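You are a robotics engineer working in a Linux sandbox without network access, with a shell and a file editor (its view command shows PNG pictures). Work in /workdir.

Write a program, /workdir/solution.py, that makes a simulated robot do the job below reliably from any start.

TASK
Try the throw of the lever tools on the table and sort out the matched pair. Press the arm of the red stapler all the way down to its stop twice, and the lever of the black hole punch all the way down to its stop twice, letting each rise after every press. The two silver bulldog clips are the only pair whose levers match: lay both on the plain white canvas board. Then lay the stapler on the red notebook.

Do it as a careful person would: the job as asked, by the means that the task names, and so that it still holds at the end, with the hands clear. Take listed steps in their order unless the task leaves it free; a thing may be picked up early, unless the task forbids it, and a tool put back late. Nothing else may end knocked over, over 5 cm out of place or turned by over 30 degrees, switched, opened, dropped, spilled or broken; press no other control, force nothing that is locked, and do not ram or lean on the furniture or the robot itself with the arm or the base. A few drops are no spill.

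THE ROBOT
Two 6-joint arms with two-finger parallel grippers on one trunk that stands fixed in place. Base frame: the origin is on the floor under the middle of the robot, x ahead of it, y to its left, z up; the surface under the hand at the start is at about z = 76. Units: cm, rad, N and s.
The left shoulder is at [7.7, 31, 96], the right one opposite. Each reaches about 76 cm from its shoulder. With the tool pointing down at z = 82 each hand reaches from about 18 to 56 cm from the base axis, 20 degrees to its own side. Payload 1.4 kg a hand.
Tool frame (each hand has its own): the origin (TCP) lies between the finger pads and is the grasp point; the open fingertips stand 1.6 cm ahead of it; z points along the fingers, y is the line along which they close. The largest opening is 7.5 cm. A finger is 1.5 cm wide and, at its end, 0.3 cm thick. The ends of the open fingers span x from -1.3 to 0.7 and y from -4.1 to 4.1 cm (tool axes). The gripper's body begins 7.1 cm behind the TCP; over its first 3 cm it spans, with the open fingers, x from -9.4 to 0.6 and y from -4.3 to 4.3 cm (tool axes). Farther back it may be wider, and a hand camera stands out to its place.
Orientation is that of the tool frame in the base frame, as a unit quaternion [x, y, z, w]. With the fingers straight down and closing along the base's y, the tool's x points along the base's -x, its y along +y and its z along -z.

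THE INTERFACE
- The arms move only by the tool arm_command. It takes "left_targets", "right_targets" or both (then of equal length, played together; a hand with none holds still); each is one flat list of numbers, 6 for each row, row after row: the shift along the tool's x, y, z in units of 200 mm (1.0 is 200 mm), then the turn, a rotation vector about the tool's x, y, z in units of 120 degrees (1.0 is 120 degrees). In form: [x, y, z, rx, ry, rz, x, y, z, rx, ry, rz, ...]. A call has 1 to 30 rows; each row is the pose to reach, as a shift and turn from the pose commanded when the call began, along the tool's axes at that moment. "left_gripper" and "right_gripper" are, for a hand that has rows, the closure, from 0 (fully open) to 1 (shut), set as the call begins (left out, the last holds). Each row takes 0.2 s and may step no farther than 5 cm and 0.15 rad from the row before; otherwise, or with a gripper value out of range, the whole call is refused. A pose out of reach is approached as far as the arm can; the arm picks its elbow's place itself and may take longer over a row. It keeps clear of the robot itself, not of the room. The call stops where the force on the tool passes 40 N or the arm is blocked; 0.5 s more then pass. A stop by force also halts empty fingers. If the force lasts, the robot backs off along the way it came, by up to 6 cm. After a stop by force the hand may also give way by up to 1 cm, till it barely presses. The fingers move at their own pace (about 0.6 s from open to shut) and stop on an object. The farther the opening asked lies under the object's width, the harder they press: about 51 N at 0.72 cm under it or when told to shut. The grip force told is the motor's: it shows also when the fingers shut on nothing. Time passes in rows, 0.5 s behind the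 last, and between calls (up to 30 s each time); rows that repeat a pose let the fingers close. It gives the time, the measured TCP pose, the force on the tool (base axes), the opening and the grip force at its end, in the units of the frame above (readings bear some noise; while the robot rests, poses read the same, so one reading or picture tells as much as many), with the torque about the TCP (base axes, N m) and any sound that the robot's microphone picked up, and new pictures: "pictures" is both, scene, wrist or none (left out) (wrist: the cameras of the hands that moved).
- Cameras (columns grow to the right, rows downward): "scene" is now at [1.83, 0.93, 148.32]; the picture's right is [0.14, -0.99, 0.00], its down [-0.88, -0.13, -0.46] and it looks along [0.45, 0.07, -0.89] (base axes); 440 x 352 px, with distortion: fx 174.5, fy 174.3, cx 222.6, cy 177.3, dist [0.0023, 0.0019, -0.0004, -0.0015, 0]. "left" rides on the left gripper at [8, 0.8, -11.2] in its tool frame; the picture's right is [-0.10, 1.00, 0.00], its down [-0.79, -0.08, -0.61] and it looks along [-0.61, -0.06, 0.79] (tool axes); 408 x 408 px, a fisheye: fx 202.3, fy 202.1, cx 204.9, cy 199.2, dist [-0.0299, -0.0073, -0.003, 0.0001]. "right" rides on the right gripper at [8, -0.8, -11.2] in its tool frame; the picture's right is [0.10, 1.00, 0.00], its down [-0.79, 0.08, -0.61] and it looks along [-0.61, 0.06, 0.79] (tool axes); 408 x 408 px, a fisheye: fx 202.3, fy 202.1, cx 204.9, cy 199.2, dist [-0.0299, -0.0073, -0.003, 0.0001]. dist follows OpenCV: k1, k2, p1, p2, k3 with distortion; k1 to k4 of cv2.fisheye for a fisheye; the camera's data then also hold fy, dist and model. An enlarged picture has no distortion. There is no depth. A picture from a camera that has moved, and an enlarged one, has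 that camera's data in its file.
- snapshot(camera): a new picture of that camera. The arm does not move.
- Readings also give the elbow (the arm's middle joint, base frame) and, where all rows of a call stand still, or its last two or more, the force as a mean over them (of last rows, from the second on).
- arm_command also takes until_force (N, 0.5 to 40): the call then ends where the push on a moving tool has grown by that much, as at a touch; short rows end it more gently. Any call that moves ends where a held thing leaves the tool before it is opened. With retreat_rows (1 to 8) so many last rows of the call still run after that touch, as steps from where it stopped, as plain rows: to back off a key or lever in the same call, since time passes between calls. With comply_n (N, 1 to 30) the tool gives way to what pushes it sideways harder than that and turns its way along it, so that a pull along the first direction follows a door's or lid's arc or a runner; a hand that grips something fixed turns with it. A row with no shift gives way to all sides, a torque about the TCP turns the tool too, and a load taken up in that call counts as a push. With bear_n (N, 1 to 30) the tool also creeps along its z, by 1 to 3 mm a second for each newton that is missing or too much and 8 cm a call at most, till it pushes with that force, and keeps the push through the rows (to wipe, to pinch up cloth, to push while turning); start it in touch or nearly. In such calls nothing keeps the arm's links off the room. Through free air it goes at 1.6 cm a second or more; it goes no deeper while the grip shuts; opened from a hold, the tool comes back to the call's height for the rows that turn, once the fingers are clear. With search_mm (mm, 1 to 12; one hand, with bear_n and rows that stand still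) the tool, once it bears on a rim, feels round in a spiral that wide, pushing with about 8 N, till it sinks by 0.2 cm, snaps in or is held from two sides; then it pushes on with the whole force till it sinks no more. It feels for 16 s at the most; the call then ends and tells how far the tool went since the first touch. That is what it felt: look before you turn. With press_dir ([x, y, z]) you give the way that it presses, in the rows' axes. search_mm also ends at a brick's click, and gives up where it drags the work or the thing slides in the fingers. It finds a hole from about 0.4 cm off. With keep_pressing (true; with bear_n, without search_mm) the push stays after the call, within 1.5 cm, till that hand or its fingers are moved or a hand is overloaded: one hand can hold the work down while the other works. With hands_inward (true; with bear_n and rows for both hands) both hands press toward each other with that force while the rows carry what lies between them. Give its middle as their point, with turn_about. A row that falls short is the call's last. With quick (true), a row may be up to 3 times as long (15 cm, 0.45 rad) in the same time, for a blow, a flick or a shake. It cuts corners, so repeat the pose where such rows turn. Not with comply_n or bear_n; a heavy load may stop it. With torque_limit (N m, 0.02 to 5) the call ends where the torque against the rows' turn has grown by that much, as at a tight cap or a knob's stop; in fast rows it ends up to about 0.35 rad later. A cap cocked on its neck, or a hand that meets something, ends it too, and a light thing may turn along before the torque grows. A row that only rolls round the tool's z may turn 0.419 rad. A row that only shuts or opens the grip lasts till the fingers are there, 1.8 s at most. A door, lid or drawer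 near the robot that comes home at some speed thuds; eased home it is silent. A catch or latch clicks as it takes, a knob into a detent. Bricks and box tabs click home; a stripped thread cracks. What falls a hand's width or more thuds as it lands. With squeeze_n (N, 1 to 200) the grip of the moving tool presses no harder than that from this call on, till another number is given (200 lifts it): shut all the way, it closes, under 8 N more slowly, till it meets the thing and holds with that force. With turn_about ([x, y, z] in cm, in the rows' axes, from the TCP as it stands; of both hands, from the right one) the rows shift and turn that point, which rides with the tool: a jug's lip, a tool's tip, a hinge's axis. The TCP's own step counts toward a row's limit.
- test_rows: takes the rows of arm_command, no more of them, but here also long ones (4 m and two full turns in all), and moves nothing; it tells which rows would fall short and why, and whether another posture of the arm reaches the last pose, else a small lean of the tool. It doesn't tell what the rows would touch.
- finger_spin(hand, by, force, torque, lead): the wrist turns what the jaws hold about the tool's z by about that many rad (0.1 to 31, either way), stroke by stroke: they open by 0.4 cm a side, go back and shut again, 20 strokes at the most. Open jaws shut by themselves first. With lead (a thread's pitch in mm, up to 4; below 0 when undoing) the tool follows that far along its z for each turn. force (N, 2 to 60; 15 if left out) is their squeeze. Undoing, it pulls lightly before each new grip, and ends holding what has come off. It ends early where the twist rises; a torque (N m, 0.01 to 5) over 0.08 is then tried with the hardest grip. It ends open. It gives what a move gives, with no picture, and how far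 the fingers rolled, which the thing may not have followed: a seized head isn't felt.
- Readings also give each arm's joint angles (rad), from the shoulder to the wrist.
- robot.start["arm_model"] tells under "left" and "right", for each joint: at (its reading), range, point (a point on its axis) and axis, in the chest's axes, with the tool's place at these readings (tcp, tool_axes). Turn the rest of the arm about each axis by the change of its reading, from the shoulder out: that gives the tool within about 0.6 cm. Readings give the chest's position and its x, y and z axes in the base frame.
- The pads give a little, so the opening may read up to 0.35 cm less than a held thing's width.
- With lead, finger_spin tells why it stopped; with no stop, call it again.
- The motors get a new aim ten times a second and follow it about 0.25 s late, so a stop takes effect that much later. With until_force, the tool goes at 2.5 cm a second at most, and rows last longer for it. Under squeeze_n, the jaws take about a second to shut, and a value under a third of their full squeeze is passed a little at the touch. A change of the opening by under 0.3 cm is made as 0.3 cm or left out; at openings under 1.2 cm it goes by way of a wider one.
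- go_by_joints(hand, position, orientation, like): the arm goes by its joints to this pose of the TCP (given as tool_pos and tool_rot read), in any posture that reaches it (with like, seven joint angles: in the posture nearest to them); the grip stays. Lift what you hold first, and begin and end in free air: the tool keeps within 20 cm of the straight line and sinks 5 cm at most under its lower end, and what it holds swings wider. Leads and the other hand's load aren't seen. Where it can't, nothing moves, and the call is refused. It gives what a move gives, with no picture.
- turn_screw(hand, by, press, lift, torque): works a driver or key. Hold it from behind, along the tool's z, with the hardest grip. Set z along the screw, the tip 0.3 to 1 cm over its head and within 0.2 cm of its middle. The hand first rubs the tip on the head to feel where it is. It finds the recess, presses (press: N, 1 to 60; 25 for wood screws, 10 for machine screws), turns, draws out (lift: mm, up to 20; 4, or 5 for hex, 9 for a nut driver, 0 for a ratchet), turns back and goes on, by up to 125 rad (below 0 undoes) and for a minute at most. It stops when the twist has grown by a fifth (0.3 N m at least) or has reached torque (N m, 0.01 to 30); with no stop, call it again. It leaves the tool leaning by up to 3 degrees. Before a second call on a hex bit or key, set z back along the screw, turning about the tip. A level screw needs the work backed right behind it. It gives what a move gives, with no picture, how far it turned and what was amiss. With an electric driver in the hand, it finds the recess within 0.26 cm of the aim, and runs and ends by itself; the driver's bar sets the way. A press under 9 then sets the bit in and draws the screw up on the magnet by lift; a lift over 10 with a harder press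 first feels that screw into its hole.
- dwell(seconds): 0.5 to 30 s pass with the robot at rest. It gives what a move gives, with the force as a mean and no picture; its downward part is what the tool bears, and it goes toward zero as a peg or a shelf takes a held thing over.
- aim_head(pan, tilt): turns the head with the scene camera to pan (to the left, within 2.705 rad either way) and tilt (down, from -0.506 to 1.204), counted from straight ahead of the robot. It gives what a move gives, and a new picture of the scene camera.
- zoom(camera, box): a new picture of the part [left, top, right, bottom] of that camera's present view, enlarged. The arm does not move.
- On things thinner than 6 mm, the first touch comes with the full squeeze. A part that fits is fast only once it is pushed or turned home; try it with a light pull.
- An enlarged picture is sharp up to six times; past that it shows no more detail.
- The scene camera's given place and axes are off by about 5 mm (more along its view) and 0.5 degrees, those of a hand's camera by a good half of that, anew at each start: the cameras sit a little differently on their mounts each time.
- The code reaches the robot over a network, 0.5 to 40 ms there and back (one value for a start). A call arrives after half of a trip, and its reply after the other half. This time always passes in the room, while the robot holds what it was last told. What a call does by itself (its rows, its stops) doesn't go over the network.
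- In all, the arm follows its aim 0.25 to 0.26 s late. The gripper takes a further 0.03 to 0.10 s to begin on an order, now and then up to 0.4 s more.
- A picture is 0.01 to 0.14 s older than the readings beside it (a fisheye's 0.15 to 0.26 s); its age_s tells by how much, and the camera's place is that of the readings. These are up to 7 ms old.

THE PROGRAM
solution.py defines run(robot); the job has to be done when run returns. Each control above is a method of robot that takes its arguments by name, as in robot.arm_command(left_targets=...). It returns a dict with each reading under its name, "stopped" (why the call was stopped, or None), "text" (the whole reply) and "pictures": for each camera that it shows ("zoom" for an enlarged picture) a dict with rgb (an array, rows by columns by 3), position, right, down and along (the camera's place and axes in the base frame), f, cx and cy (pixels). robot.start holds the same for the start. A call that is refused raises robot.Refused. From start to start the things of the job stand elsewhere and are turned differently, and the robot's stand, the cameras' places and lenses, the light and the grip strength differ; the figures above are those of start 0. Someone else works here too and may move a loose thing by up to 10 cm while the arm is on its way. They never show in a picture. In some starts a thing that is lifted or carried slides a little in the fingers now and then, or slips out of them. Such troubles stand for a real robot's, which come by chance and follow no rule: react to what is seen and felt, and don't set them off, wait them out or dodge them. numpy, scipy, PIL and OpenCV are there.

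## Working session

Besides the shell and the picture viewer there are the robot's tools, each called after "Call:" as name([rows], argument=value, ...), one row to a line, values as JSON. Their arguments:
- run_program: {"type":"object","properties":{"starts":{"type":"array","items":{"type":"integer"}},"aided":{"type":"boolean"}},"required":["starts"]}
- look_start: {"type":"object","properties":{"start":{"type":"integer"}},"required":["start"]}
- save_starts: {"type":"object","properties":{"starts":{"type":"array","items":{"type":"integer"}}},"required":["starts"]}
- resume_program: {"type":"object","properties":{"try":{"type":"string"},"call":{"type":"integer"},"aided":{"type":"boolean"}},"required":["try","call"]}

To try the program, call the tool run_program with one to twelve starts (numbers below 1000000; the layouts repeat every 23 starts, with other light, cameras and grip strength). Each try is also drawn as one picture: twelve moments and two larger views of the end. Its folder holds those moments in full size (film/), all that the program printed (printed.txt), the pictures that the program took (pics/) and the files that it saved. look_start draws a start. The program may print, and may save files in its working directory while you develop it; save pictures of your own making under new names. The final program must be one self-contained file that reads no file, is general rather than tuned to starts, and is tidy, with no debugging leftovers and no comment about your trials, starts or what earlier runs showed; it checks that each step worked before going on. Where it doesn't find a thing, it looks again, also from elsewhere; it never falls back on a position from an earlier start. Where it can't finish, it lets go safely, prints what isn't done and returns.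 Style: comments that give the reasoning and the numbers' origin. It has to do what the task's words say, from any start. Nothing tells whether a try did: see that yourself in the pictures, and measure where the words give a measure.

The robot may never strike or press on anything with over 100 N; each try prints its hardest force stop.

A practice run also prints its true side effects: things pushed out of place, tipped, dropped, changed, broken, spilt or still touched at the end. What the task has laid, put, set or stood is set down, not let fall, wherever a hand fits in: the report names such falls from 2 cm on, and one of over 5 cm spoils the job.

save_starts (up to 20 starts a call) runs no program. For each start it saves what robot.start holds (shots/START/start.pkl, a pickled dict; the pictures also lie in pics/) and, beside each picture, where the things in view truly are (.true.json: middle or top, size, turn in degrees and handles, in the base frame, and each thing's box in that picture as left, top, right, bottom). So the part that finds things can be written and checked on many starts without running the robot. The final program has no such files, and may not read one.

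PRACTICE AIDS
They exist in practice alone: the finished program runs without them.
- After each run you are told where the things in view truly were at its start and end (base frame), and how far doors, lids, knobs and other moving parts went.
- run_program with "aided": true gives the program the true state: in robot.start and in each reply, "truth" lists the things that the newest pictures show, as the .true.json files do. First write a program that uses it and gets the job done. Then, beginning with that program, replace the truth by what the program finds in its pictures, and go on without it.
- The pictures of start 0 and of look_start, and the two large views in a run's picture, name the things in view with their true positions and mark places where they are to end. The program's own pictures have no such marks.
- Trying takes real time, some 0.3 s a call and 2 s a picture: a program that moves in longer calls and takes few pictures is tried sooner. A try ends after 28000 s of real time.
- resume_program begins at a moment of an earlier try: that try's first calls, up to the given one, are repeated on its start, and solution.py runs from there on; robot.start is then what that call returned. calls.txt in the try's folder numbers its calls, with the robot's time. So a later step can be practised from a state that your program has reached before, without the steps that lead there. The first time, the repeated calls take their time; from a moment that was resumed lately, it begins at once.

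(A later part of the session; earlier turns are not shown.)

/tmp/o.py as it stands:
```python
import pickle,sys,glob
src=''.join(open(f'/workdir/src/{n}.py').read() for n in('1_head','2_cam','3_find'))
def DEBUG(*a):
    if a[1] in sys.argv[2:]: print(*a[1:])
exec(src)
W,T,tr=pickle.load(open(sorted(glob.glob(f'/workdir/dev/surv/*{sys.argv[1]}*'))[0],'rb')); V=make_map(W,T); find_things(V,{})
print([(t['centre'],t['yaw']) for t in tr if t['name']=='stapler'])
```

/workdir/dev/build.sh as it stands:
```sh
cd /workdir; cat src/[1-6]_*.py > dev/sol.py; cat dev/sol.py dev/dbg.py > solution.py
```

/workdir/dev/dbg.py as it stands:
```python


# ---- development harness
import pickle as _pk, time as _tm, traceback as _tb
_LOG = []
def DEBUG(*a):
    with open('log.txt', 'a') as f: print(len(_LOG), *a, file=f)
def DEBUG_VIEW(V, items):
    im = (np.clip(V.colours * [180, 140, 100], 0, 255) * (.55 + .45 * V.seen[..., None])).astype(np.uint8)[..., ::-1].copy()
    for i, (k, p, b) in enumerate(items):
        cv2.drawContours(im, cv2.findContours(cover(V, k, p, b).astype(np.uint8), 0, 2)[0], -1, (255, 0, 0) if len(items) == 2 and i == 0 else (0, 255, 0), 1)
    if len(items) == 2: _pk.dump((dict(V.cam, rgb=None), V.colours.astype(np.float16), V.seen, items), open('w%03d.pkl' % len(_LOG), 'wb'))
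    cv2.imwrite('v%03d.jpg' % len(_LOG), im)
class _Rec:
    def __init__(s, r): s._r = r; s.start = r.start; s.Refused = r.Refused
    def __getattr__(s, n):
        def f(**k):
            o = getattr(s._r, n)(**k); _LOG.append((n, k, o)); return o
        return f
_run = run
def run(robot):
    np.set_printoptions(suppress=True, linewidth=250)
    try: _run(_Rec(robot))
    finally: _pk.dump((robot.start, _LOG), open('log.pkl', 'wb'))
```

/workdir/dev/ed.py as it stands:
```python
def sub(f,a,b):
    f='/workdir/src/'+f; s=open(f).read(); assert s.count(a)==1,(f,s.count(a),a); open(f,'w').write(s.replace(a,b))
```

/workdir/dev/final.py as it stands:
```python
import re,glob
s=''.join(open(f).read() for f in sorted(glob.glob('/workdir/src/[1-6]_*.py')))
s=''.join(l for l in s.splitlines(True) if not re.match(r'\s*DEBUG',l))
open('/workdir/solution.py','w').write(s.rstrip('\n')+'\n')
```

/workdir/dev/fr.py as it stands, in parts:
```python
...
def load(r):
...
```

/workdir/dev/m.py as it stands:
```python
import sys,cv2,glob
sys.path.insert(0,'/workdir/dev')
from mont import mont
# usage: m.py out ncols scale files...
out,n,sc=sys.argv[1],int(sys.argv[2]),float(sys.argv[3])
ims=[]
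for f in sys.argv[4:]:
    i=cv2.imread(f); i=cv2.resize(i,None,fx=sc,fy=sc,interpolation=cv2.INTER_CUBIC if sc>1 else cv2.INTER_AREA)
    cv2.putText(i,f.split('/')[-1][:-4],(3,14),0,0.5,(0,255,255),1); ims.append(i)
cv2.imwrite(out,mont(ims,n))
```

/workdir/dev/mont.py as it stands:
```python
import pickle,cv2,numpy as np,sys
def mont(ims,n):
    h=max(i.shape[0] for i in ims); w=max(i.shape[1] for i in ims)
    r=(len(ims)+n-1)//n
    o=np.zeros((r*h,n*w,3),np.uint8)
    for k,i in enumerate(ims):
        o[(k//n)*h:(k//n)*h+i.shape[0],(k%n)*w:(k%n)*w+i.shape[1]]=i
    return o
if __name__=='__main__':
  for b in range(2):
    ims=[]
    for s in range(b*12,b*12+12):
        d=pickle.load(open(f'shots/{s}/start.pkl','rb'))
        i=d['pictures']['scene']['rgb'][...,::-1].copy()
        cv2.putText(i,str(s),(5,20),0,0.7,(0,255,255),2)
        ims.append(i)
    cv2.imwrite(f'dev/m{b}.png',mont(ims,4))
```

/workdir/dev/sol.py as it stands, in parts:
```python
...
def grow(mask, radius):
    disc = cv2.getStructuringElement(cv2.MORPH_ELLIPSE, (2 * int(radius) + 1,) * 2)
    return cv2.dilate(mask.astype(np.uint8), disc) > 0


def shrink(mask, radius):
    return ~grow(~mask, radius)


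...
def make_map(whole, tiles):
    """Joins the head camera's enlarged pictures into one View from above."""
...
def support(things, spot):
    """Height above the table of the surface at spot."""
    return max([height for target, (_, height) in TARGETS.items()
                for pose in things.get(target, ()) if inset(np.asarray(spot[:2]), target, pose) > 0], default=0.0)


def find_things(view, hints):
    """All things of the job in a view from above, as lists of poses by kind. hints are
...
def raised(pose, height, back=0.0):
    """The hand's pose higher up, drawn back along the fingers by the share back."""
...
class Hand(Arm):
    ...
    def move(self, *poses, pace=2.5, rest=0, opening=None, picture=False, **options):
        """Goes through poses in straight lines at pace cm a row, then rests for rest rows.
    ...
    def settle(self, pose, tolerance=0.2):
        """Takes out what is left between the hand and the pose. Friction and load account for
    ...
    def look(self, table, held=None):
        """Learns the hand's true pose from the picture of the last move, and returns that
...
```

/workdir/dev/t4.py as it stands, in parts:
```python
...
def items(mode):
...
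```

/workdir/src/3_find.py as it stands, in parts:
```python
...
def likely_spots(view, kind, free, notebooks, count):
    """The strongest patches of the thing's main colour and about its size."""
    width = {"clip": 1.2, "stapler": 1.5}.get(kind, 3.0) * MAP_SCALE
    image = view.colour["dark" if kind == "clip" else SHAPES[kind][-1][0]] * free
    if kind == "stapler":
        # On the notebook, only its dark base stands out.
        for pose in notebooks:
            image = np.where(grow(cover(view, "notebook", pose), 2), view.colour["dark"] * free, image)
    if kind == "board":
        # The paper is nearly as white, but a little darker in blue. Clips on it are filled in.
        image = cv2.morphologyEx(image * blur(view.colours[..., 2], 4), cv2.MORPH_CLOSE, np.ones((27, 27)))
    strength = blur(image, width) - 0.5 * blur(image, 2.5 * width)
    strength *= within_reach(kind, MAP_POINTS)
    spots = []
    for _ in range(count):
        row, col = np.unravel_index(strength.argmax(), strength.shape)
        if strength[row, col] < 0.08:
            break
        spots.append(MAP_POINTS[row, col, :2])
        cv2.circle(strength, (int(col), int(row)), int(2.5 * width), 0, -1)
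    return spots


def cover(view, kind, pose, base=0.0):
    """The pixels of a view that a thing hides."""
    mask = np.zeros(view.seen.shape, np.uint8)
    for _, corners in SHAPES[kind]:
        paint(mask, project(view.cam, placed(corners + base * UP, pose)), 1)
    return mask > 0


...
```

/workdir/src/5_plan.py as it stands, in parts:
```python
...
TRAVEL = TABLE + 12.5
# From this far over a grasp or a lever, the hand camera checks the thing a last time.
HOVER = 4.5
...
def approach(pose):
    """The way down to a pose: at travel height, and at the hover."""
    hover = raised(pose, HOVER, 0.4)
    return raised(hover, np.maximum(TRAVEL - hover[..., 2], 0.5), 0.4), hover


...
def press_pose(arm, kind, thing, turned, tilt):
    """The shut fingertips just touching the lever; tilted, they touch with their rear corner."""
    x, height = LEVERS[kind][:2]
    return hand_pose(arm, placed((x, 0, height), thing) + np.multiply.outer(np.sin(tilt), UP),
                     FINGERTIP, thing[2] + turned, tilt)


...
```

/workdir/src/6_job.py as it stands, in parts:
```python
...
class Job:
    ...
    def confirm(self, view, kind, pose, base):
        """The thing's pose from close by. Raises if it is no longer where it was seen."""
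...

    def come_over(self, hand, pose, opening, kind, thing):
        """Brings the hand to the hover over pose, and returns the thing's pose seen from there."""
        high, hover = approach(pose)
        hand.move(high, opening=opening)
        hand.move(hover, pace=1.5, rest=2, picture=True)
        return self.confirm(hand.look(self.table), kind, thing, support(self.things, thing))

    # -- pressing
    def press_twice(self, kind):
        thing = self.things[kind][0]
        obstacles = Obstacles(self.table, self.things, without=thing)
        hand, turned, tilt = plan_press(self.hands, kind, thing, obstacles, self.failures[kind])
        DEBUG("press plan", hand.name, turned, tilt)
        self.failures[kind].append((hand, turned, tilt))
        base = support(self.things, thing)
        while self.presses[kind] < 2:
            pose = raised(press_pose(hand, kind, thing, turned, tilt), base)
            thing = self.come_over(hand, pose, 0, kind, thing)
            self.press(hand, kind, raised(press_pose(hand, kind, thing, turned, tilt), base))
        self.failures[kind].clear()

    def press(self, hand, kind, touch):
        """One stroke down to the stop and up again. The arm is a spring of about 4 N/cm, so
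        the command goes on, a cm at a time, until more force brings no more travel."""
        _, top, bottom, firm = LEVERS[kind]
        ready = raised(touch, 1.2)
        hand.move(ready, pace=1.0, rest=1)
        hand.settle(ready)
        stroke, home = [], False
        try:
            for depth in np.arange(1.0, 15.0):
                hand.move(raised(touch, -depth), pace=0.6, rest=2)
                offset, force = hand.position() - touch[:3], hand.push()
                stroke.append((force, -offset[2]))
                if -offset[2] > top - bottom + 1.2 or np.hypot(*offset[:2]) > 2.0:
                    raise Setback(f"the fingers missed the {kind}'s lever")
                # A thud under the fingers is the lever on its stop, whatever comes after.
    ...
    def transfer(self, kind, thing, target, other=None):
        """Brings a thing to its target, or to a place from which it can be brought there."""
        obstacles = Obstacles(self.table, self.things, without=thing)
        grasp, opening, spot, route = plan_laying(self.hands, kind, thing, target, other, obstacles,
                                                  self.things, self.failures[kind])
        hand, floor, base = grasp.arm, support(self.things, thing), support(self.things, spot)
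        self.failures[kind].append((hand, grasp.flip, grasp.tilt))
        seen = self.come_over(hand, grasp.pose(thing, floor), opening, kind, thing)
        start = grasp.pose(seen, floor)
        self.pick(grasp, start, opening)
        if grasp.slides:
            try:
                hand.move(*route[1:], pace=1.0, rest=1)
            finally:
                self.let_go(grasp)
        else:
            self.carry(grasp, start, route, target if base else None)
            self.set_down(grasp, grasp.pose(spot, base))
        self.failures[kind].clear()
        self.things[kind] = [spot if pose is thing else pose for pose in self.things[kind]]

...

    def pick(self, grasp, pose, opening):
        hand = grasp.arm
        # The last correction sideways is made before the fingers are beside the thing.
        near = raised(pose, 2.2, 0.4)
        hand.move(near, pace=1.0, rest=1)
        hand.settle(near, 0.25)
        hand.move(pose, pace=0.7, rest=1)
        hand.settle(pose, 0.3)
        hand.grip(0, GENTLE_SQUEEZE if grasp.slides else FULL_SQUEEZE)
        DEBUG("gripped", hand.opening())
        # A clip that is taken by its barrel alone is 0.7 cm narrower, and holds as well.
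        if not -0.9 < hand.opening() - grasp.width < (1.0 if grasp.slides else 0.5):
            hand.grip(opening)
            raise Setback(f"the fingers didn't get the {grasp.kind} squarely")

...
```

```bash
cd /workdir; python dev/s.py '030_*' | cut -c1-400; grep -v "^[0-9]* fit" runs/030_start304/log.txt | awk '$1>=12 && $1<=48' | cut -c1-170
```

```text
030_start301 st0.85 P17N/1.5t st0.84 P17N/1.7t ho0.88 P24N/2.1t ho0.87 P23N/2.2t 
   70:cl c1.4r t0.3 cl0.75 w4.98 bo0.93 
   100:cl c3.6l t0.45 cl0.67 w4.98 bo0.81 
   131:st c6.2l t0.87 st0.66 w3.51 no0.78(0.4)
030_start304 st0.88 P18N/2.0t st0.88 P18N/2.0t ho0.76 P23N/2.6t ho0.74 P24N/2.6t 
   78:cl c1.6r t0.3 cl0.7 w4.95 bo0.91 
   107:cl c1.6r t0.15 cl-0.03(0.4) [109: the clip is not where it was] 
   117:cl c2.7r t0.3 cl0.62 w4.97 bo0.87 
   145:st c22.7r t0.8 
   146:st c4.9l t0 st0.82 w3.52 
   174:st c5.0r t0.87 st0.61(0.5) w3.43 no0.71
12 move left 36.0 [23.61 42.95 97.13  0.42  0.15] err [ 0.03 -0.09  0.02] F [-0.6, -0.3, -0.1] w 0.0 None  []
13 test_rows every row is in reach
13 press plan left 1.5707963267948966 0.0
14 move left 41.8 [37.74 11.56 88.5  -1.87  0.  ] err [-0.3  -0.42  0.12] F [-4.9, 5.0, -0.9] w 0.0 None  []
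15 move left 43.0 [37.74 11.56 87.75 -1.87  0.  ] err [-0.29 -0.42  0.24] F [-0.1, -0.2, 1.8] w 0.0 None  []
15 register left [ 0.31  0.08 -0.03  0.39  1.51 -0.  ]
15 confirm stapler 0.88 [-0.03 -0.1   0.  ]
16 move left 45.7 [37.71 11.46 84.45 -1.87  0.  ] err [-0.05 -0.01 -0.04] F [-2.3, 0.5, 1.2] w 0.0 None  []
17 move left 47.5 [37.71 11.46 82.25 -1.87  0.  ] err [ 0.15 -0.04  0.3 ] F [-0.9, 0.1, 2.7] w 0.0 None  []
18 move left 48.8 [37.71 11.46 81.25 -1.87  0.  ] err [ 0.29 -0.12  0.58] F [-0.3, 0.7, 4.3] w 0.0 None  []
19 move left 50.2 [37.71 11.46 80.25 -1.87  0.  ] err [ 0.34 -0.13  1.13] F [-0.3, -0.6, 7.5] w 0.0 None thud []
20 move left 51.5 [37.71 11.46 79.25 -1.87  0.  ] err [ 0.36 -0.1   2.06] F [-1.3, 0.0, 11.4] w 0.0 None  []
21 move left 52.9 [37.71 11.46 78.25 -1.87  0.  ] err [ 0.37 -0.11  2.96] F [-2.2, -0.8, 17.7] w 0.0 None  []
21 stroke [[3.43, 0.7], [5.05, 1.42], [8.33, 1.87], [12.95, 1.94], [17.64, 2.04]]
22 move left 55.0 [37.71 11.46 85.25 -1.87  0.  ] err [ 0.13  0.02 -0.1 ] F [0.7, -0.7, -0.9] w 0.0 None  []
23 move left 55.9 [37.71 11.46 88.5  -1.87  0.  ] err [ 0.17  0.01 -0.08] F [-1.3, 1.2, -2.3] w 0.0 None  []
24 move left 57.1 [37.71 11.46 87.75 -1.87  0.  ] err [ 0.17  0.01 -0.03] F [0.0, 0.4, 0.9] w 0.0 None  []
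24 register left [ 0.01 -0.15  0.    0.01 -0.01 -0.29]
24 confirm stapler 0.88 [0. 0. 0.]
25 move left 59.8 [37.71 11.46 84.45 -1.87  0.  ] err [0.08 0.14 0.05] F [-1.9, 0.9, 1.1] w 0.0 None  []
26 move left 61.6 [37.71 11.46 82.25 -1.87  0.  ] err [0.27 0.06 0.42] F [-0.2, -0.3, 3.5] w 0.0 None  []
27 move left 62.9 [37.71 11.46 81.25 -1.87  0.  ] err [0.41 0.02 0.69] F [-0.2, -0.3, 4.4] w 0.0 None  []
28 move left 64.3 [37.71 11.46 80.25 -1.87  0.  ] err [ 0.44 -0.    1.14] F [-0.7, 0.0, 6.3] w 0.0 None thud []
29 move left 65.6 [37.71 11.46 79.25 -1.87  0.  ] err [ 0.47 -0.04  2.06] F [-2.0, 0.6, 12.0] w 0.0 None  []
30 move left 66.9 [37.71 11.46 78.25 -1.87  0.  ] err [ 0.45 -0.05  2.95] F [-2.5, -0.9, 17.9] w 0.0 None  []
30 stroke [[3.69, 0.58], [4.35, 1.31], [7.26, 1.86], [12.59, 1.94], [18.11, 2.05]]
31 move left 69.1 [37.71 11.46 85.25 -1.87  0.  ] err [ 0.05  0.27 -0.09] F [-0.7, -0.1, -1.5] w 0.0 None  []
32 move left 70.0 [37.71 11.46 88.5  -1.87  0.  ] err [ 0.11  0.34 -0.04] F [0.7, -2.1, -3.1] w 0.0 None  []
33 move left 76.0 [24.   43.   97.    0.4   0.15] err [-0.19  0.08 -0.08] F [-1.5, -1.9, -1.5] w 7.5 None  []
38 things {'notebook': [[70.5, 1.33, 2.62]], 'board': [[45.0, -12.0, 2.28]], 'hole punch': [[63.62, -17.49, 0.8]], 'stapler': [[33.06, 12.69, 2.84]], 'clip': [[37.83, 0.3
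39 move right 78.9 [ 23.64 -43.05  96.88  -0.42   0.15] err [ 0.08 -0.   -0.01] F [-1.6, 1.3, -0.4] w 0.0 None  []
40 test_rows every row is in reach
40 press plan right 4.974188368183839 0.52
41 move right 83.0 [ 59.33 -18.86  89.84  -0.51   0.52] err [0.01 0.46 0.67] F [-14.7, -5.5, -3.6] w 0.0 None  []
42 move right 84.2 [ 59.43 -18.92  89.34  -0.51   0.52] err [0.06 0.57 0.76] F [-0.9, -0.9, 0.4] w 0.0 None  []
42 register right [-0.08 -0.13  0.12 -0.2   0.59  0.14]
42 confirm hole punch 0.76 [ 0.22 -0.21  0.  ]
43 move right 86.9 [ 60.55 -19.63  86.04  -0.51   0.52] err [-0.15 -0.08 -0.28] F [1.8, 0.9, 1.0] w 0.0 None  []
44 move right 87.9 [ 60.55 -19.63  86.04  -0.51   0.52] err [ 0.06 -0.01 -0.2 ] F [4.4, 1.9, 0.6] w 0.0 None  []
45 move right 88.8 [ 60.55 -19.63  86.04  -0.51   0.52] err [-0.1  -0.11  0.06] F [-1.5, -1.1, -2.6] w 0.0 None  []
46 move right 90.5 [ 60.55 -19.63  83.84  -0.51   0.52] err [ 0.22 -0.08  0.6 ] F [5.4, 2.2, 3.5] w 0.0 None  []
47 move right 91.9 [ 60.55 -19.63  82.84  -0.51   0.52] err [ 0.35 -0.09  1.23] F [1.7, 1.9, 4.9] w 0.0 None  []
48 move right 93.2 [ 60.55 -19.63  81.84  -0.51   0.52] err [ 0.45 -0.11  1.97] F [3.3, 1.2, 6.5] w 0.0 None  []
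```

```bash
cd /workdir; export OMP_NUM_THREADS=1; cat > dev/un.py <<'E'
# surveys of an unaided try, from its saved pictures
import sys,glob,json,os
src=''.join(open(f'/workdir/src/{n}.py').read() for n in('1_head','2_cam','3_find'))
def DEBUG(*a): pass
exec(src)
d=glob.glob('/workdir/runs/'+sys.argv[1])[0]+'/pics/'
def cam(f):
    c=json.load(open(f[:-4]+'.json')); c={k:(np.array(v,float) if isinstance(v,list) else v) for k,v in c.items()}
    c.setdefault('f',c.get('fx')); c['rgb']=cv2.imread(f)[...,::-1].copy(); return c
fs=sorted(glob.glob(d+'*.png')); th={}
for i,f in enumerate(fs):
    if 'scene' in f and i+4<len(fs) and 'zoom' in fs[i+1] and int(sys.argv[2])<=int(os.path.basename(f)[:3])<=int(sys.argv[3]):
        th=find_things(make_map(cam(f),[cam(g) for g in fs[i+1:i+5]]),th)
        print(os.path.basename(f),{k:np.round(v,1).tolist() for k,v in th.items() if k in sys.argv[4:]})
E
python dev/un.py 029_start304 0 70 stapler; python dev/un.py 029_start301 60 999 clip; cd runs/029_start304/pics; python /workdir/dev/m.py /workdir/pics/x.jpg 3 0.8 020_left.png 040_left.png 050_left.png; grep -n -i -m3 "moved\|someone" ../printed.txt ../calls.txt
```

```text
004_scene.png {'stapler': [[33.1, 12.7, 2.8]]}
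031_scene.png {'stapler': [[27.3, 9.9, 2.9]]}
063_scene.png {'stapler': [[27.4, 9.9, 2.9]]}
085_scene.png {'clip': [[39.4, 4.4, 2.8], [31.7, 21.8, 5.6]]}
101_scene.png {'clip': [[44.2, 8.2, 3.1], [31.7, 21.8, 5.6]]}
135_scene.png {'clip': [[44.9, -4.2, 3.2], [31.7, 21.8, 5.6]]}
167_scene.png {'clip': [[45.0, -4.2, 3.2], [51.8, -3.2, 6.1]]}
200_scene.png {'clip': [[45.0, -4.2, 3.2], [51.8, -3.2, 6.1]]}
```

View /workdir/pics/x.jpg

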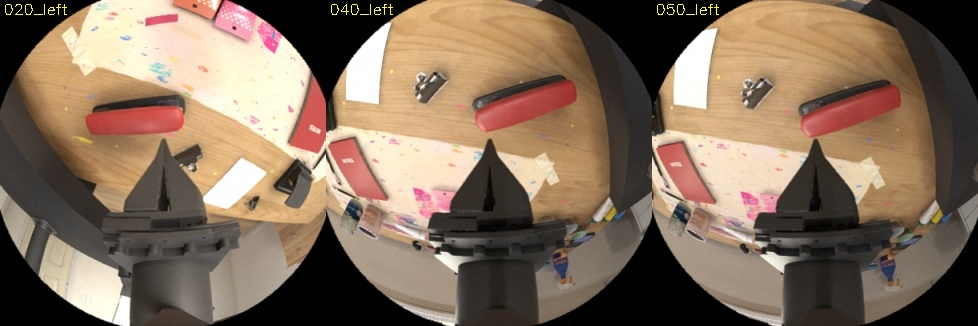

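```bash
cd /workdir/dev; export OMP_NUM_THREADS=1; python - <<'E'
from ed import sub
sub('6_job.py','''    def come_over(self, hand, pose, opening, kind, thing):
        """Brings the hand to the hover over pose, and returns the thing's pose seen from there."""
        high, hover = approach(pose)
        hand.move(high, opening=opening)
        hand.move(hover, pace=1.5, rest=2, picture=True)
        return self.confirm(hand.look(self.table), kind, thing, support(self.things, thing))
''','''    def look_from(self, hand, pose, kind, thing):
        """Brings the hand to pose, and returns the thing's pose as seen from there."""
        hand.move(pose, pace=1.2, rest=2, picture=True)
        return self.confirm(hand.look(self.table), kind, thing, support(self.things, thing))

    def come_over(self, hand, pose, opening, kind, thing):
        high, hover = approach(pose)
        hand.move(high, opening=opening)
        return self.look_from(hand, hover, kind, thing)
''')
sub('6_job.py','''            self.press(hand, kind, raised(press_pose(hand, kind, thing, turned, tilt), base))
''','''            self.press(hand, kind, thing, raised(press_pose(hand, kind, thing, turned, tilt), base))
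''')
sub('6_job.py','''    def press(self, hand, kind, touch):''','''    def press(self, hand, kind, thing, touch):''')
sub('6_job.py','''        ready = raised(touch, 1.2)
        hand.move(ready, pace=1.0, rest=1)
        hand.settle(ready)
''','''        # Someone may move the thing at any time, so there is one more look just before the touch.
        ready = raised(touch, 1.2)
        self.look_from(hand, ready, kind, thing)
        hand.settle(ready)
''')
sub('6_job.py','''        self.pick(grasp, start, opening)
''','''        self.pick(grasp, seen, start, opening)
''')
sub('6_job.py','''    def pick(self, grasp, pose, opening):
        hand = grasp.arm
        # The last correction sideways is made before the fingers are beside the thing.
        near = raised(pose, 2.2, 0.4)
        hand.move(near, pace=1.0, rest=1)
''','''    def pick(self, grasp, thing, pose, opening):
        hand = grasp.arm
        # The last look and the last correction sideways come before the fingers are beside the thing.
        near = raised(pose, 2.2, 0.4)
        self.look_from(hand, near, grasp.kind, thing)
''')
sub('5_plan.py','''# From this far over a grasp or a lever, the hand camera checks the thing a last time.''','''# From this far over a grasp or a lever, the hand camera measures where the thing lies.''')
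E
sh build.sh; python /tmp/o.py start38_173 stapler notebook;  python /tmp/o.py start66_146 stapler notebook
```

```text
notebook 0.72 [61.1  -7.43  1.55]
notebook 0.72 [61.07 -7.43  1.55]
notebook 0.31 [ 83.33 -14.33   0.  ]
stapler 0.38 [66.98 17.43  3.35]
stapler 0.38 [66.98 17.43  3.35]
stapler 0.33 [65.17 17.    3.35]
stapler 0.28 [64.83 10.83  0.1 ]
stapler 0.25 [72.5  17.83  3.14]
stapler 0.22 [69.33 11.    3.14]
[([61.6, -6.4, 79.0], 165.0)]
notebook 0.81 [63.1  -6.64  0.32]
notebook 0.81 [63.06 -6.69  0.32]
notebook 0.33 [ 84.43 -14.07   0.  ]
stapler 0.39 [67.3  17.63  3.35]
stapler 0.39 [67.33 17.67  3.35]
stapler 0.32 [65.5  17.17  3.35]
stapler 0.28 [65.17 11.    0.1 ]
stapler 0.25 [77.83 19.5   3.14]
stapler 0.21 [69.83 11.17  3.14]
[([62.8, -6.2, 79.0], -42.0)]
```

```bash
cd /workdir/dev; export OMP_NUM_THREADS=1; python - <<'E'
from ed import sub
sub('3_find.py','''        # On the notebook, only its dark base stands out.
        for pose in notebooks:
            image = np.where(grow(cover(view, "notebook", pose), 2), view.colour["dark"] * free, image)
''','''        # On the notebook, only the bit of its dark base that the arm doesn't hide stands out.
        for pose in notebooks:
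            area = cover(view, "notebook", pose)
            image = np.where(grow(area, 2), grow((view.colour["dark"] > 0.5) & shrink(area, 5), 10), image)
''')
E
sh build.sh; for s in start38_173 start66_146 start26_148 start62_141 start103_002 start55_002; do python /tmp/o.py $s stapler | sed -n '1p;3p;$p' | tr '\n' ' '; echo; done
```

```text
stapler 0.85 [61.11 -6.6   2.85] stapler 0.85 [61.05 -6.62  2.85] [([61.6, -6.4, 79.0], 165.0)] 
stapler 0.81 [63.23 -6.43  5.55] stapler 0.81 [63.26 -6.43  5.55] [([62.8, -6.2, 79.0], -42.0)] 
stapler 0.75 [59.   -4.14  1.24] stapler 0.75 [58.97 -4.08  1.24] [([59.9, -5.3, 79.0], 72.0)] 
stapler 0.74 [64.79 -6.78  5.21] stapler 0.74 [64.8  -6.79  5.21] [([63.8, -7.4, 79.0], -64.0)] 
stapler 0.83 [36.57 20.23  0.68] stapler 0.41 [61.55 17.74  3.36] [([36.9, 20.3, 77.7], 39.0)] 
stapler 0.83 [44.69 24.76  6.03] stapler 0.36 [70.05 23.41  3.35] [([45.6, 23.9, 77.6], -15.0)] 
```

Call:
run_program(starts=[14,11,215,31], aided=true)

```text
start 14: the program ran to its end; ended at 287 s after 172 calls; force stops 0; side effects: none; picture: runs/031_start14/film.png
truly, at the start (base frame, cm): stapler arm middle [41.3, 15.4, 80.2], turned to -0.0 degrees (shut 0.0, open 9.0); hole punch lever middle [41.9, -23.0, 81.8], turned to -0.0 degrees (shut 0.0, open 16.0); bulldog clip middle [28.4, 4.5, 76.8], turned -56.0 degrees; white canvas board middle [42.0, -7.0, 76.2], turned -124.0 degrees; bulldog clip middle [25.9, -5.1, 76.8], turned -31.0 degrees; stapler middle [41.2, 15.5, 77.7], turned -19.0 degrees; spare journal middle [63.7, -14.0, 76.7], turned -170.0 degrees; clip lever middle [26.9, -5.7, 77.3], turned to -31.0 degrees (shut -31.0, open 30.0); clip lever middle [29.1, 3.5, 77.3], turned to -31.0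 degrees (shut -31.0, open 30.0); hole punch middle [43.0, -23.0, 78.0], turned -90.0 degrees; wide flat brush middle [59.7, -29.1, 76.7], turned 0.0 degrees; large white paint tube middle [57.8, 61.6, 77.3], turned -91.0 degrees; ribbon offcut middle [57.3, 22.1, 76.2], its own corners [[55.5, 23.8, 76.2], [57.8, 19.9, 76.2], [59.1, 20.5, 76.2], [56.8, 24.3, 76.2]], 100% lying open
truly, at the end (base frame, cm): stapler arm middle [62.4, -13.8, 81.5], turned to -0.0 degrees (shut 0.0, open 9.0); hole punch lever middle [41.9, -23.0, 81.8], turned to -0.0 degrees (shut 0.0, open 16.0); bulldog clip middle [44.4, -8.7, 77.2], turned 145.0 degrees; white canvas board middle [42.0, -7.0, 76.2], turned -124.0 degrees; bulldog clip middle [39.3, -5.2, 77.2], turned -35.0 degrees; stapler middle [62.3, -13.7, 79.0], turned -50.0 degrees; spare journal middle [63.7, -14.0, 76.7], turned -170.0 degrees; hole punch middle [43.0, -23.0, 78.0], turned -90.0 degrees; large white paint tube middle [57.8, 61.6, 77.3], turned -91.0 degrees; clip lever middle [43.4, -8.0, 77.7], turned to -31.0 degrees (shut -31.0, open 30.0); ribbon offcut middle [57.3, 22.1, 76.2], its own corners [[55.5, 23.8, 76.2], [57.8, 19.9, 76.2], [59.1, 20.5, 76.2], [56.8, 24.3, 76.2]], 100% lying open; clip lever middle [40.2, -5.9, 77.6], turned to -31.0 degrees (shut -31.0, open 30.0); wide flat brush middle [59.7, -29.1, 76.7], turned 0.0 degrees
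truly, parts that move: stapler arm turns from 0 (shut) to 9 (open) degrees: -0 at the start, -0 to 9 on the way, -0 at the end; hole punch lever turns from 0 (shut) to 16 (open) degrees: -0 at the start, -0 to 16 on the way, -0 at the end; clip lever turns from -31 (shut) to 30 (open) degrees: -31 at the start, -31 to -31 on the way, -31 at the end; clip lever turns from -31 (shut) to 30 (open) degrees: -31 at the start, -31 to -31 on the way, -31 at the end; wide flat brush bristles turns from -45 (shut) to 45 (open) degrees: 0.1 at the start, 0.1 to 0.1 on the way, 0.1 at the end; clip lever turns from -31 (shut) to 30 (open) degrees: -31 at the start, -31 to -31 on the way, -31 at the end; clip lever turns from -31 (shut) to 30 (open) degrees: -31 at the start, -31 to -31 on the way, -31 at the end; clip lever turns from -31 (shut) to 30 (open) degrees: -31 at the start, -31 to -31 on the way, -31 at the end
Setback: the clip is not where it was
Done: both levers pressed twice, both clips on the board, the stapler on the notebook.

start 11: the program ran to its end; ended at 282 s after 167 calls; force stops 0; side effects: none; picture: runs/031_start11/film.png
truly, at the start (base frame, cm): stapler arm middle [37.0, 20.4, 80.2], turned to -0.0 degrees (shut 0.0, open 9.0); hole punch lever middle [36.9, -18.0, 81.8], turned to -0.0 degrees (shut 0.0, open 16.0); bulldog clip middle [21.2, 9.8, 76.8], turned 89.0 degrees; white canvas board middle [39.5, -0.1, 76.2], turned 0.0 degrees; bulldog clip middle [24.0, -16.9, 76.8], turned -2.0 degrees; stapler middle [36.9, 20.3, 77.7], turned 39.0 degrees; spare journal middle [57.3, -6.5, 76.7], turned 19.0 degrees; clip lever middle [25.2, -16.9, 77.3], turned to -31.0 degrees (shut -31.0, open 30.0); hole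 punch middle [38.0, -18.0, 78.0], turned -90.0 degrees; clip lever middle [21.2, 11.0, 77.3], turned to -31.0 degrees (shut -31.0, open 30.0); ribbon offcut middle [52.3, 27.1, 76.2], its own corners [[50.5, 28.8, 76.2], [52.8, 24.9, 76.2], [54.1, 25.5, 76.2], [51.8, 29.3, 76.2]], 100% lying open; wide flat brush middle [54.7, -24.1, 76.7], turned 0.0 degrees; large pink paint tube middle [63.2, 18.7, 77.4], turned -82.0 degrees; large peach paint tube middle [63.6, 24.0, 77.4], turned -90.0 degrees; tube cap middle [69.3, 15.8, 77.9], turned 100.0 degrees
truly, at the end (base frame, cm): stapler arm middle [56.8, -6.5, 81.5], turned to -0.0 degrees (shut 0.0, open 9.0); hole punch lever middle [37.0, -18.0, 81.8], turned to -0.0 degrees (shut 0.0, open 16.0); bulldog clip middle [39.7, 2.8, 77.2], turned 91.0 degrees; white canvas board middle [39.5, -0.1, 76.2], turned 0.0 degrees; bulldog clip middle [39.6, -2.4, 77.2], turned 93.0 degrees; stapler middle [56.8, -6.4, 79.0], turned -57.0 degrees; spare journal middle [57.3, -6.5, 76.7], turned 19.0 degrees; hole punch middle [38.1, -18.0, 78.0], turned -90.0 degrees; ribbon offcut middle [52.3, 27.1, 76.2], its own corners [[50.5, 28.8, 76.2], [52.8, 24.9, 76.2], [54.1, 25.5, 76.2], [51.8, 29.3, 76.2]], 100% lying open; wide flat brush middle [54.7, -24.1, 76.7], turned 0.0 degrees; large white paint tube middle [52.8, 66.6, 77.3], turned -91.0 degrees; white mixing dish middle [63.5, 47.0, 77.7], turned -90.0 degrees
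truly, parts that move: stapler arm turns from 0 (shut) to 9 (open) degrees: -0 at the start, -0 to 9 on the way, -0 at the end; hole punch lever turns from 0 (shut) to 16 (open) degrees: -0 at the start, -0 to 16 on the way, -0 at the end; clip lever turns from -31 (shut) to 30 (open) degrees: -31 at the start, -31 to -31 on the way, -31 at the end; clip lever turns from -31 (shut) to 30 (open) degrees: -31 at the start, -31 to -31 on the way, -31 at the end; wide flat brush bristles turns from -45 (shut) to 45 (open) degrees: 0.1 at the start, 0.1 to 0.1 on the way, 0.1 at the end; clip lever turns from -31 (shut) to 30 (open) degrees: -31 at the start, -31 to -31 on the way, -31 at the end; clip lever turns from -31 (shut) to 30 (open) degrees: -31 at the start, -31 to -31 on the way, -31 at the end; clip lever turns from -31 (shut) to 30 (open) degrees: -31 at the start, -31 to -31 on the way, -31 at the end
Done: both levers pressed twice, both clips on the board, the stapler on the notebook.

start 215: the program ran to its end; ended at 308 s after 185 calls; force stops 0; side effects: none; picture: runs/031_start215/film.png
truly, at the start (base frame, cm): stapler arm middle [41.1, 23.1, 80.2], turned to -0.0 degrees (shut 0.0, open 9.0); hole punch lever middle [41.9, -18.0, 81.8], turned to -0.0 degrees (shut 0.0, open 16.0); bulldog clip middle [40.3, 12.1, 76.8], turned 167.0 degrees; white canvas board middle [32.8, 6.5, 76.1], turned -160.0 degrees; bulldog clip middle [31.7, -5.4, 76.8], turned -100.0 degrees; stapler middle [41.0, 23.1, 77.6], turned -18.0 degrees; spare journal middle [61.6, 0.5, 76.7], turned 79.0 degrees; clip lever middle [31.5, -6.6, 77.3], turned to -31.0 degrees (shut -31.0, open 30.0); clip lever middle [39.1, 12.4, 77.3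], turned to -31.0 degrees (shut -31.0, open 30.0); hole punch middle [43.0, -18.0, 78.0], turned -90.0 degrees; ribbon offcut middle [57.3, 27.1, 76.2], its own corners [[55.5, 28.8, 76.2], [57.8, 25.0, 76.2], [59.1, 25.5, 76.2], [56.8, 29.3, 76.2]], 100% lying open; large pink paint tube middle [68.2, 18.7, 77.4], turned -82.0 degrees; large peach paint tube middle [68.6, 24.0, 77.4], turned -90.0 degrees; wide flat brush middle [59.7, -24.1, 76.7], turned 0.0 degrees
truly, at the end (base frame, cm): stapler arm middle [60.7, 1.3, 81.5], turned to -0.0 degrees (shut 0.0, open 9.0); hole punch lever middle [42.0, -18.0, 81.8], turned to -0.0 degrees (shut 0.0, open 16.0); bulldog clip middle [31.8, 9.8, 77.1], turned -73.0 degrees; white canvas board middle [32.8, 6.5, 76.1], turned -160.0 degrees; bulldog clip middle [34.1, 3.6, 77.1], turned -68.0 degrees; stapler middle [60.5, 1.4, 79.0], turned -25.0 degrees; spare journal middle [61.6, 0.5, 76.7], turned 80.0 degrees; hole punch middle [43.0, -18.0, 78.0], turned -90.0 degrees; clip lever middle [32.2, 8.7, 77.6], turned to -31.0 degrees (shut -31.0, open 30.0); ribbon offcut middle [57.3, 27.1, 76.2], its own corners [[55.5, 28.8, 76.2], [57.8, 25.0, 76.2], [59.1, 25.5, 76.2], [56.8, 29.3, 76.2]], 100% lying open; clip lever middle [34.6, 2.5, 77.6], turned to -31.0 degrees (shut -31.0, open 30.0)
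truly, parts that move: stapler arm turns from 0 (shut) to 9 (open) degrees: -0 at the start, -0 to 9 on the way, -0 at the end; hole punch lever turns from 0 (shut) to 16 (open) degrees: -0 at the start, -0 to 16 on the way, -0 at the end; clip lever turns from -31 (shut) to 30 (open) degrees: -31 at the start, -31 to -31 on the way, -31 at the end; clip lever turns from -31 (shut) to 30 (open) degrees: -31 at the start, -31 to -31 on the way, -31 at the end; wide flat brush bristles turns from -45 (shut) to 45 (open) degrees: 0.1 at the start, 0.1 to 0.1 on the way, 0.1 at the end; clip lever turns from -31 (shut) to 30 (open) degrees: -31 at the start, -31 to -31 on the way, -31 at the end; clip lever turns from -31 (shut) to 30 (open) degrees: -31 at the start, -31 to -31 on the way, -31 at the end; clip lever turns from -31 (shut) to 30 (open) degrees: -31 at the start, -31 to -31 on the way, -31 at the end
Setback: the left arm stopped: stopped in row 6 (left hand): the held thing left the tool; the commanded pose is now the measured one
Setback: the left arm stopped: stopped in row 9 (left hand): the held thing left the tool; the commanded pose is now the measured one
Done: both levers pressed twice, both clips on the board, the stapler on the notebook.

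start 31: the program ran to its end; ended at 255 s after 156 calls; force stops 0; side effects: none; picture: runs/031_start31/film.png
truly, at the start (base frame, cm): stapler arm middle [41.1, 23.0, 80.2], turned to -0.0 degrees (shut 0.0, open 9.0); hole punch lever middle [41.9, -18.0, 81.8], turned to -0.0 degrees (shut 0.0, open 16.0); bulldog clip middle [40.3, 12.1, 76.8], turned 166.0 degrees; white canvas board middle [32.8, 6.5, 76.1], turned -160.0 degrees; bulldog clip middle [31.7, -5.4, 76.8], turned -100.0 degrees; stapler middle [41.0, 23.1, 77.6], turned -18.0 degrees; spare journal middle [61.6, 0.5, 76.7], turned 79.0 degrees; clip lever middle [31.5, -6.6, 77.3], turned to -31.0 degrees (shut -31.0, open 30.0); clip lever middle [39.1, 12.3, 77.3], turned to -31.0 degrees (shut -31.0, open 30.0); hole punch middle [43.0, -18.0, 78.0], turned -90.0 degrees; ribbon offcut middle [57.3, 27.1, 76.2], its own corners [[55.5, 28.8, 76.2], [57.8, 24.9, 76.2], [59.1, 25.5, 76.2], [56.8, 29.3, 76.2]], 100% lying open; large pink paint tube middle [68.2, 18.7, 77.4], turned -82.0 degrees; large peach paint tube middle [68.6, 24.0, 77.4], turned -90.0 degrees; wide flat brush middle [59.7, -24.1, 76.7], turned 0.0 degrees
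truly, at the end (base frame, cm): stapler arm middle [62.1, 1.9, 81.5], turned to -0.0 degrees (shut 0.0, open 9.0); hole punch lever middle [41.9, -18.0, 81.8], turned to -0.0 degrees (shut 0.0, open 16.0); bulldog clip middle [31.8, 9.6, 77.1], turned 111.0 degrees; white canvas board middle [32.8, 6.5, 76.1], turned -160.0 degrees; bulldog clip middle [33.5, 3.8, 77.1], turned -70.0 degrees; stapler middle [62.0, 2.0, 79.0], turned -26.0 degrees; spare journal middle [61.6, 0.5, 76.7], turned 79.0 degrees; hole punch middle [43.0, -18.0, 78.0], turned -90.0 degrees; clip lever middle [31.3, 10.7, 77.6], turned to -31.0 degrees (shut -31.0, open 30.0); ribbon offcut middle [57.3, 27.1, 76.2], its own corners [[55.5, 28.8, 76.2], [57.8, 24.9, 76.2], [59.1, 25.5, 76.2], [56.8, 29.3, 76.2]], 100% lying open; clip lever middle [34.0, 2.7, 77.6], turned to -31.0 degrees (shut -31.0, open 30.0)
truly, parts that move: stapler arm turns from 0 (shut) to 9 (open) degrees: -0 at the start, -0 to 9 on the way, -0 at the end; hole punch lever turns from 0 (shut) to 16 (open) degrees: -0 at the start, -0 to 16 on the way, -0 at the end; clip lever turns from -31 (shut) to 30 (open) degrees: -31 at the start, -31 to -31 on the way, -31 at the end; clip lever turns from -31 (shut) to 30 (open) degrees: -31 at the start, -31 to -31 on the way, -31 at the end; wide flat brush bristles turns from -45 (shut) to 45 (open) degrees: 0.1 at the start, 0.1 to 0.1 on the way, 0.1 at the end; clip lever turns from -31 (shut) to 30 (open) degrees: -31 at the start, -31 to -31 on the way, -31 at the end; clip lever turns from -31 (shut) to 30 (open) degrees: -31 at the start, -31 to -31 on the way, -31 at the end; clip lever turns from -31 (shut) to 30 (open) degrees: -31 at the start, -31 to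 -31 on the way, -31 at the end
Done: both levers pressed twice, both clips on the board, the stapler on the notebook.
```

```bash
cd /workdir; python dev/s.py '031_*' | cut -c1-300
```

```text
031_start11 st0.78 st0.76 P18N/1.6t st0.78 st0.76 P18N/1.6t ho0.86 ho0.86 P29N/2.3t ho0.87 ho0.86 P29N/2.3t 
   69:cl c3.3lR t0 cl0.75 cl0.59 w2.3 
   85:cl c1.3l t0.15 cl0.82 cl0.82 w5.0 bo0.67 
   113:cl c2.1r t0.15 cl0.66 cl0.66 w5.0 bo0.73 
   141:st c2.7l t0.72 st0.67 st0.61 w3.53 NOREG no0.73
031_start14 st0.87 st0.88 P18N/1.8t st0.87 st0.9 P17N/1.8t ho0.9 ho0.89 P24N/2.0t ho0.91 ho0.9 P25N/2.0t 
   69:cl c1.3r t0.15 cl0.06(0.6) [71: the clip is not where it was] 
   79:cl c1.5l t0.15 cl0.69 cl0.67 w4.98 bo0.84 
   108:cl c2.8r t0.15 cl0.79 cl0.8 w4.98 bo0.83 
   138:st c6.4l t0.87 st0.59 st0.51 w3.52 NOREG no0.61(0.8)
031_start215 st0.87 st0.89 P19N/1.9t st0.87 st0.89 P21N/1.9t ho0.9 ho0.88 P25N/2.1t ho0.9 ho0.88 P23N/2.1t 
   67:cl c1.3l t0 cl0.72 cl0.69 w5.0 <75:stopped in row 6 (left hand): the held thing left the tool; the commanded pose is now the measured one  []> [77: the left arm stopped: stopped in row 6 (left hand): the held thing left the tool; the commanded pose is now the measured one] 
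   85:cl c1.6r t0.3 cl0.64 cl0.55 w5.0 bo0.95 
   117:cl c1.4r t0 cl0.7 cl0.67 w5.0 bo0.75 
   144:st c2.1l t0.62 st0.68 st0.6(0.5) w3.5 <152:stopped in row 9 (left hand): the held thing left the tool; the commanded pose is now the measured one  []> [153: the left arm stopped: stopped in row 9 (left hand): the held thing left the tool; the commanded pose is now the measured one] 
   161:st c3.6l t0.8 st0.62 st0.5 w3.5 no0.68
031_start31 st0.86 st0.88 P14N/1.5t st0.85 st0.88 P15N/1.4t ho0.84 ho0.83 P26N/1.8t ho0.82 ho0.82 P24N/1.8t 
   69:cl c1.3l t0 cl0.73 cl0.7 w4.99 bo0.71 
   99:cl c1.5r t0 cl0.75 cl0.72 w4.98 bo0.79 
   129:st c2.2l t0.62 st0.66 st0.58 w3.5 no0.8
```

```bash
cd /workdir; python dev/final.py; cp solution.py dev/final_v2.py; grep -n -i "debug\|truth\|pickle\|open(" solution.py; awk 'length>120' solution.py; python -c "import ast;ast.parse(open('solution.py').read())"; md5sum solution.py
```

```text
8d769cf3c42c24ca8b7c428a60739ddc  solution.py
```

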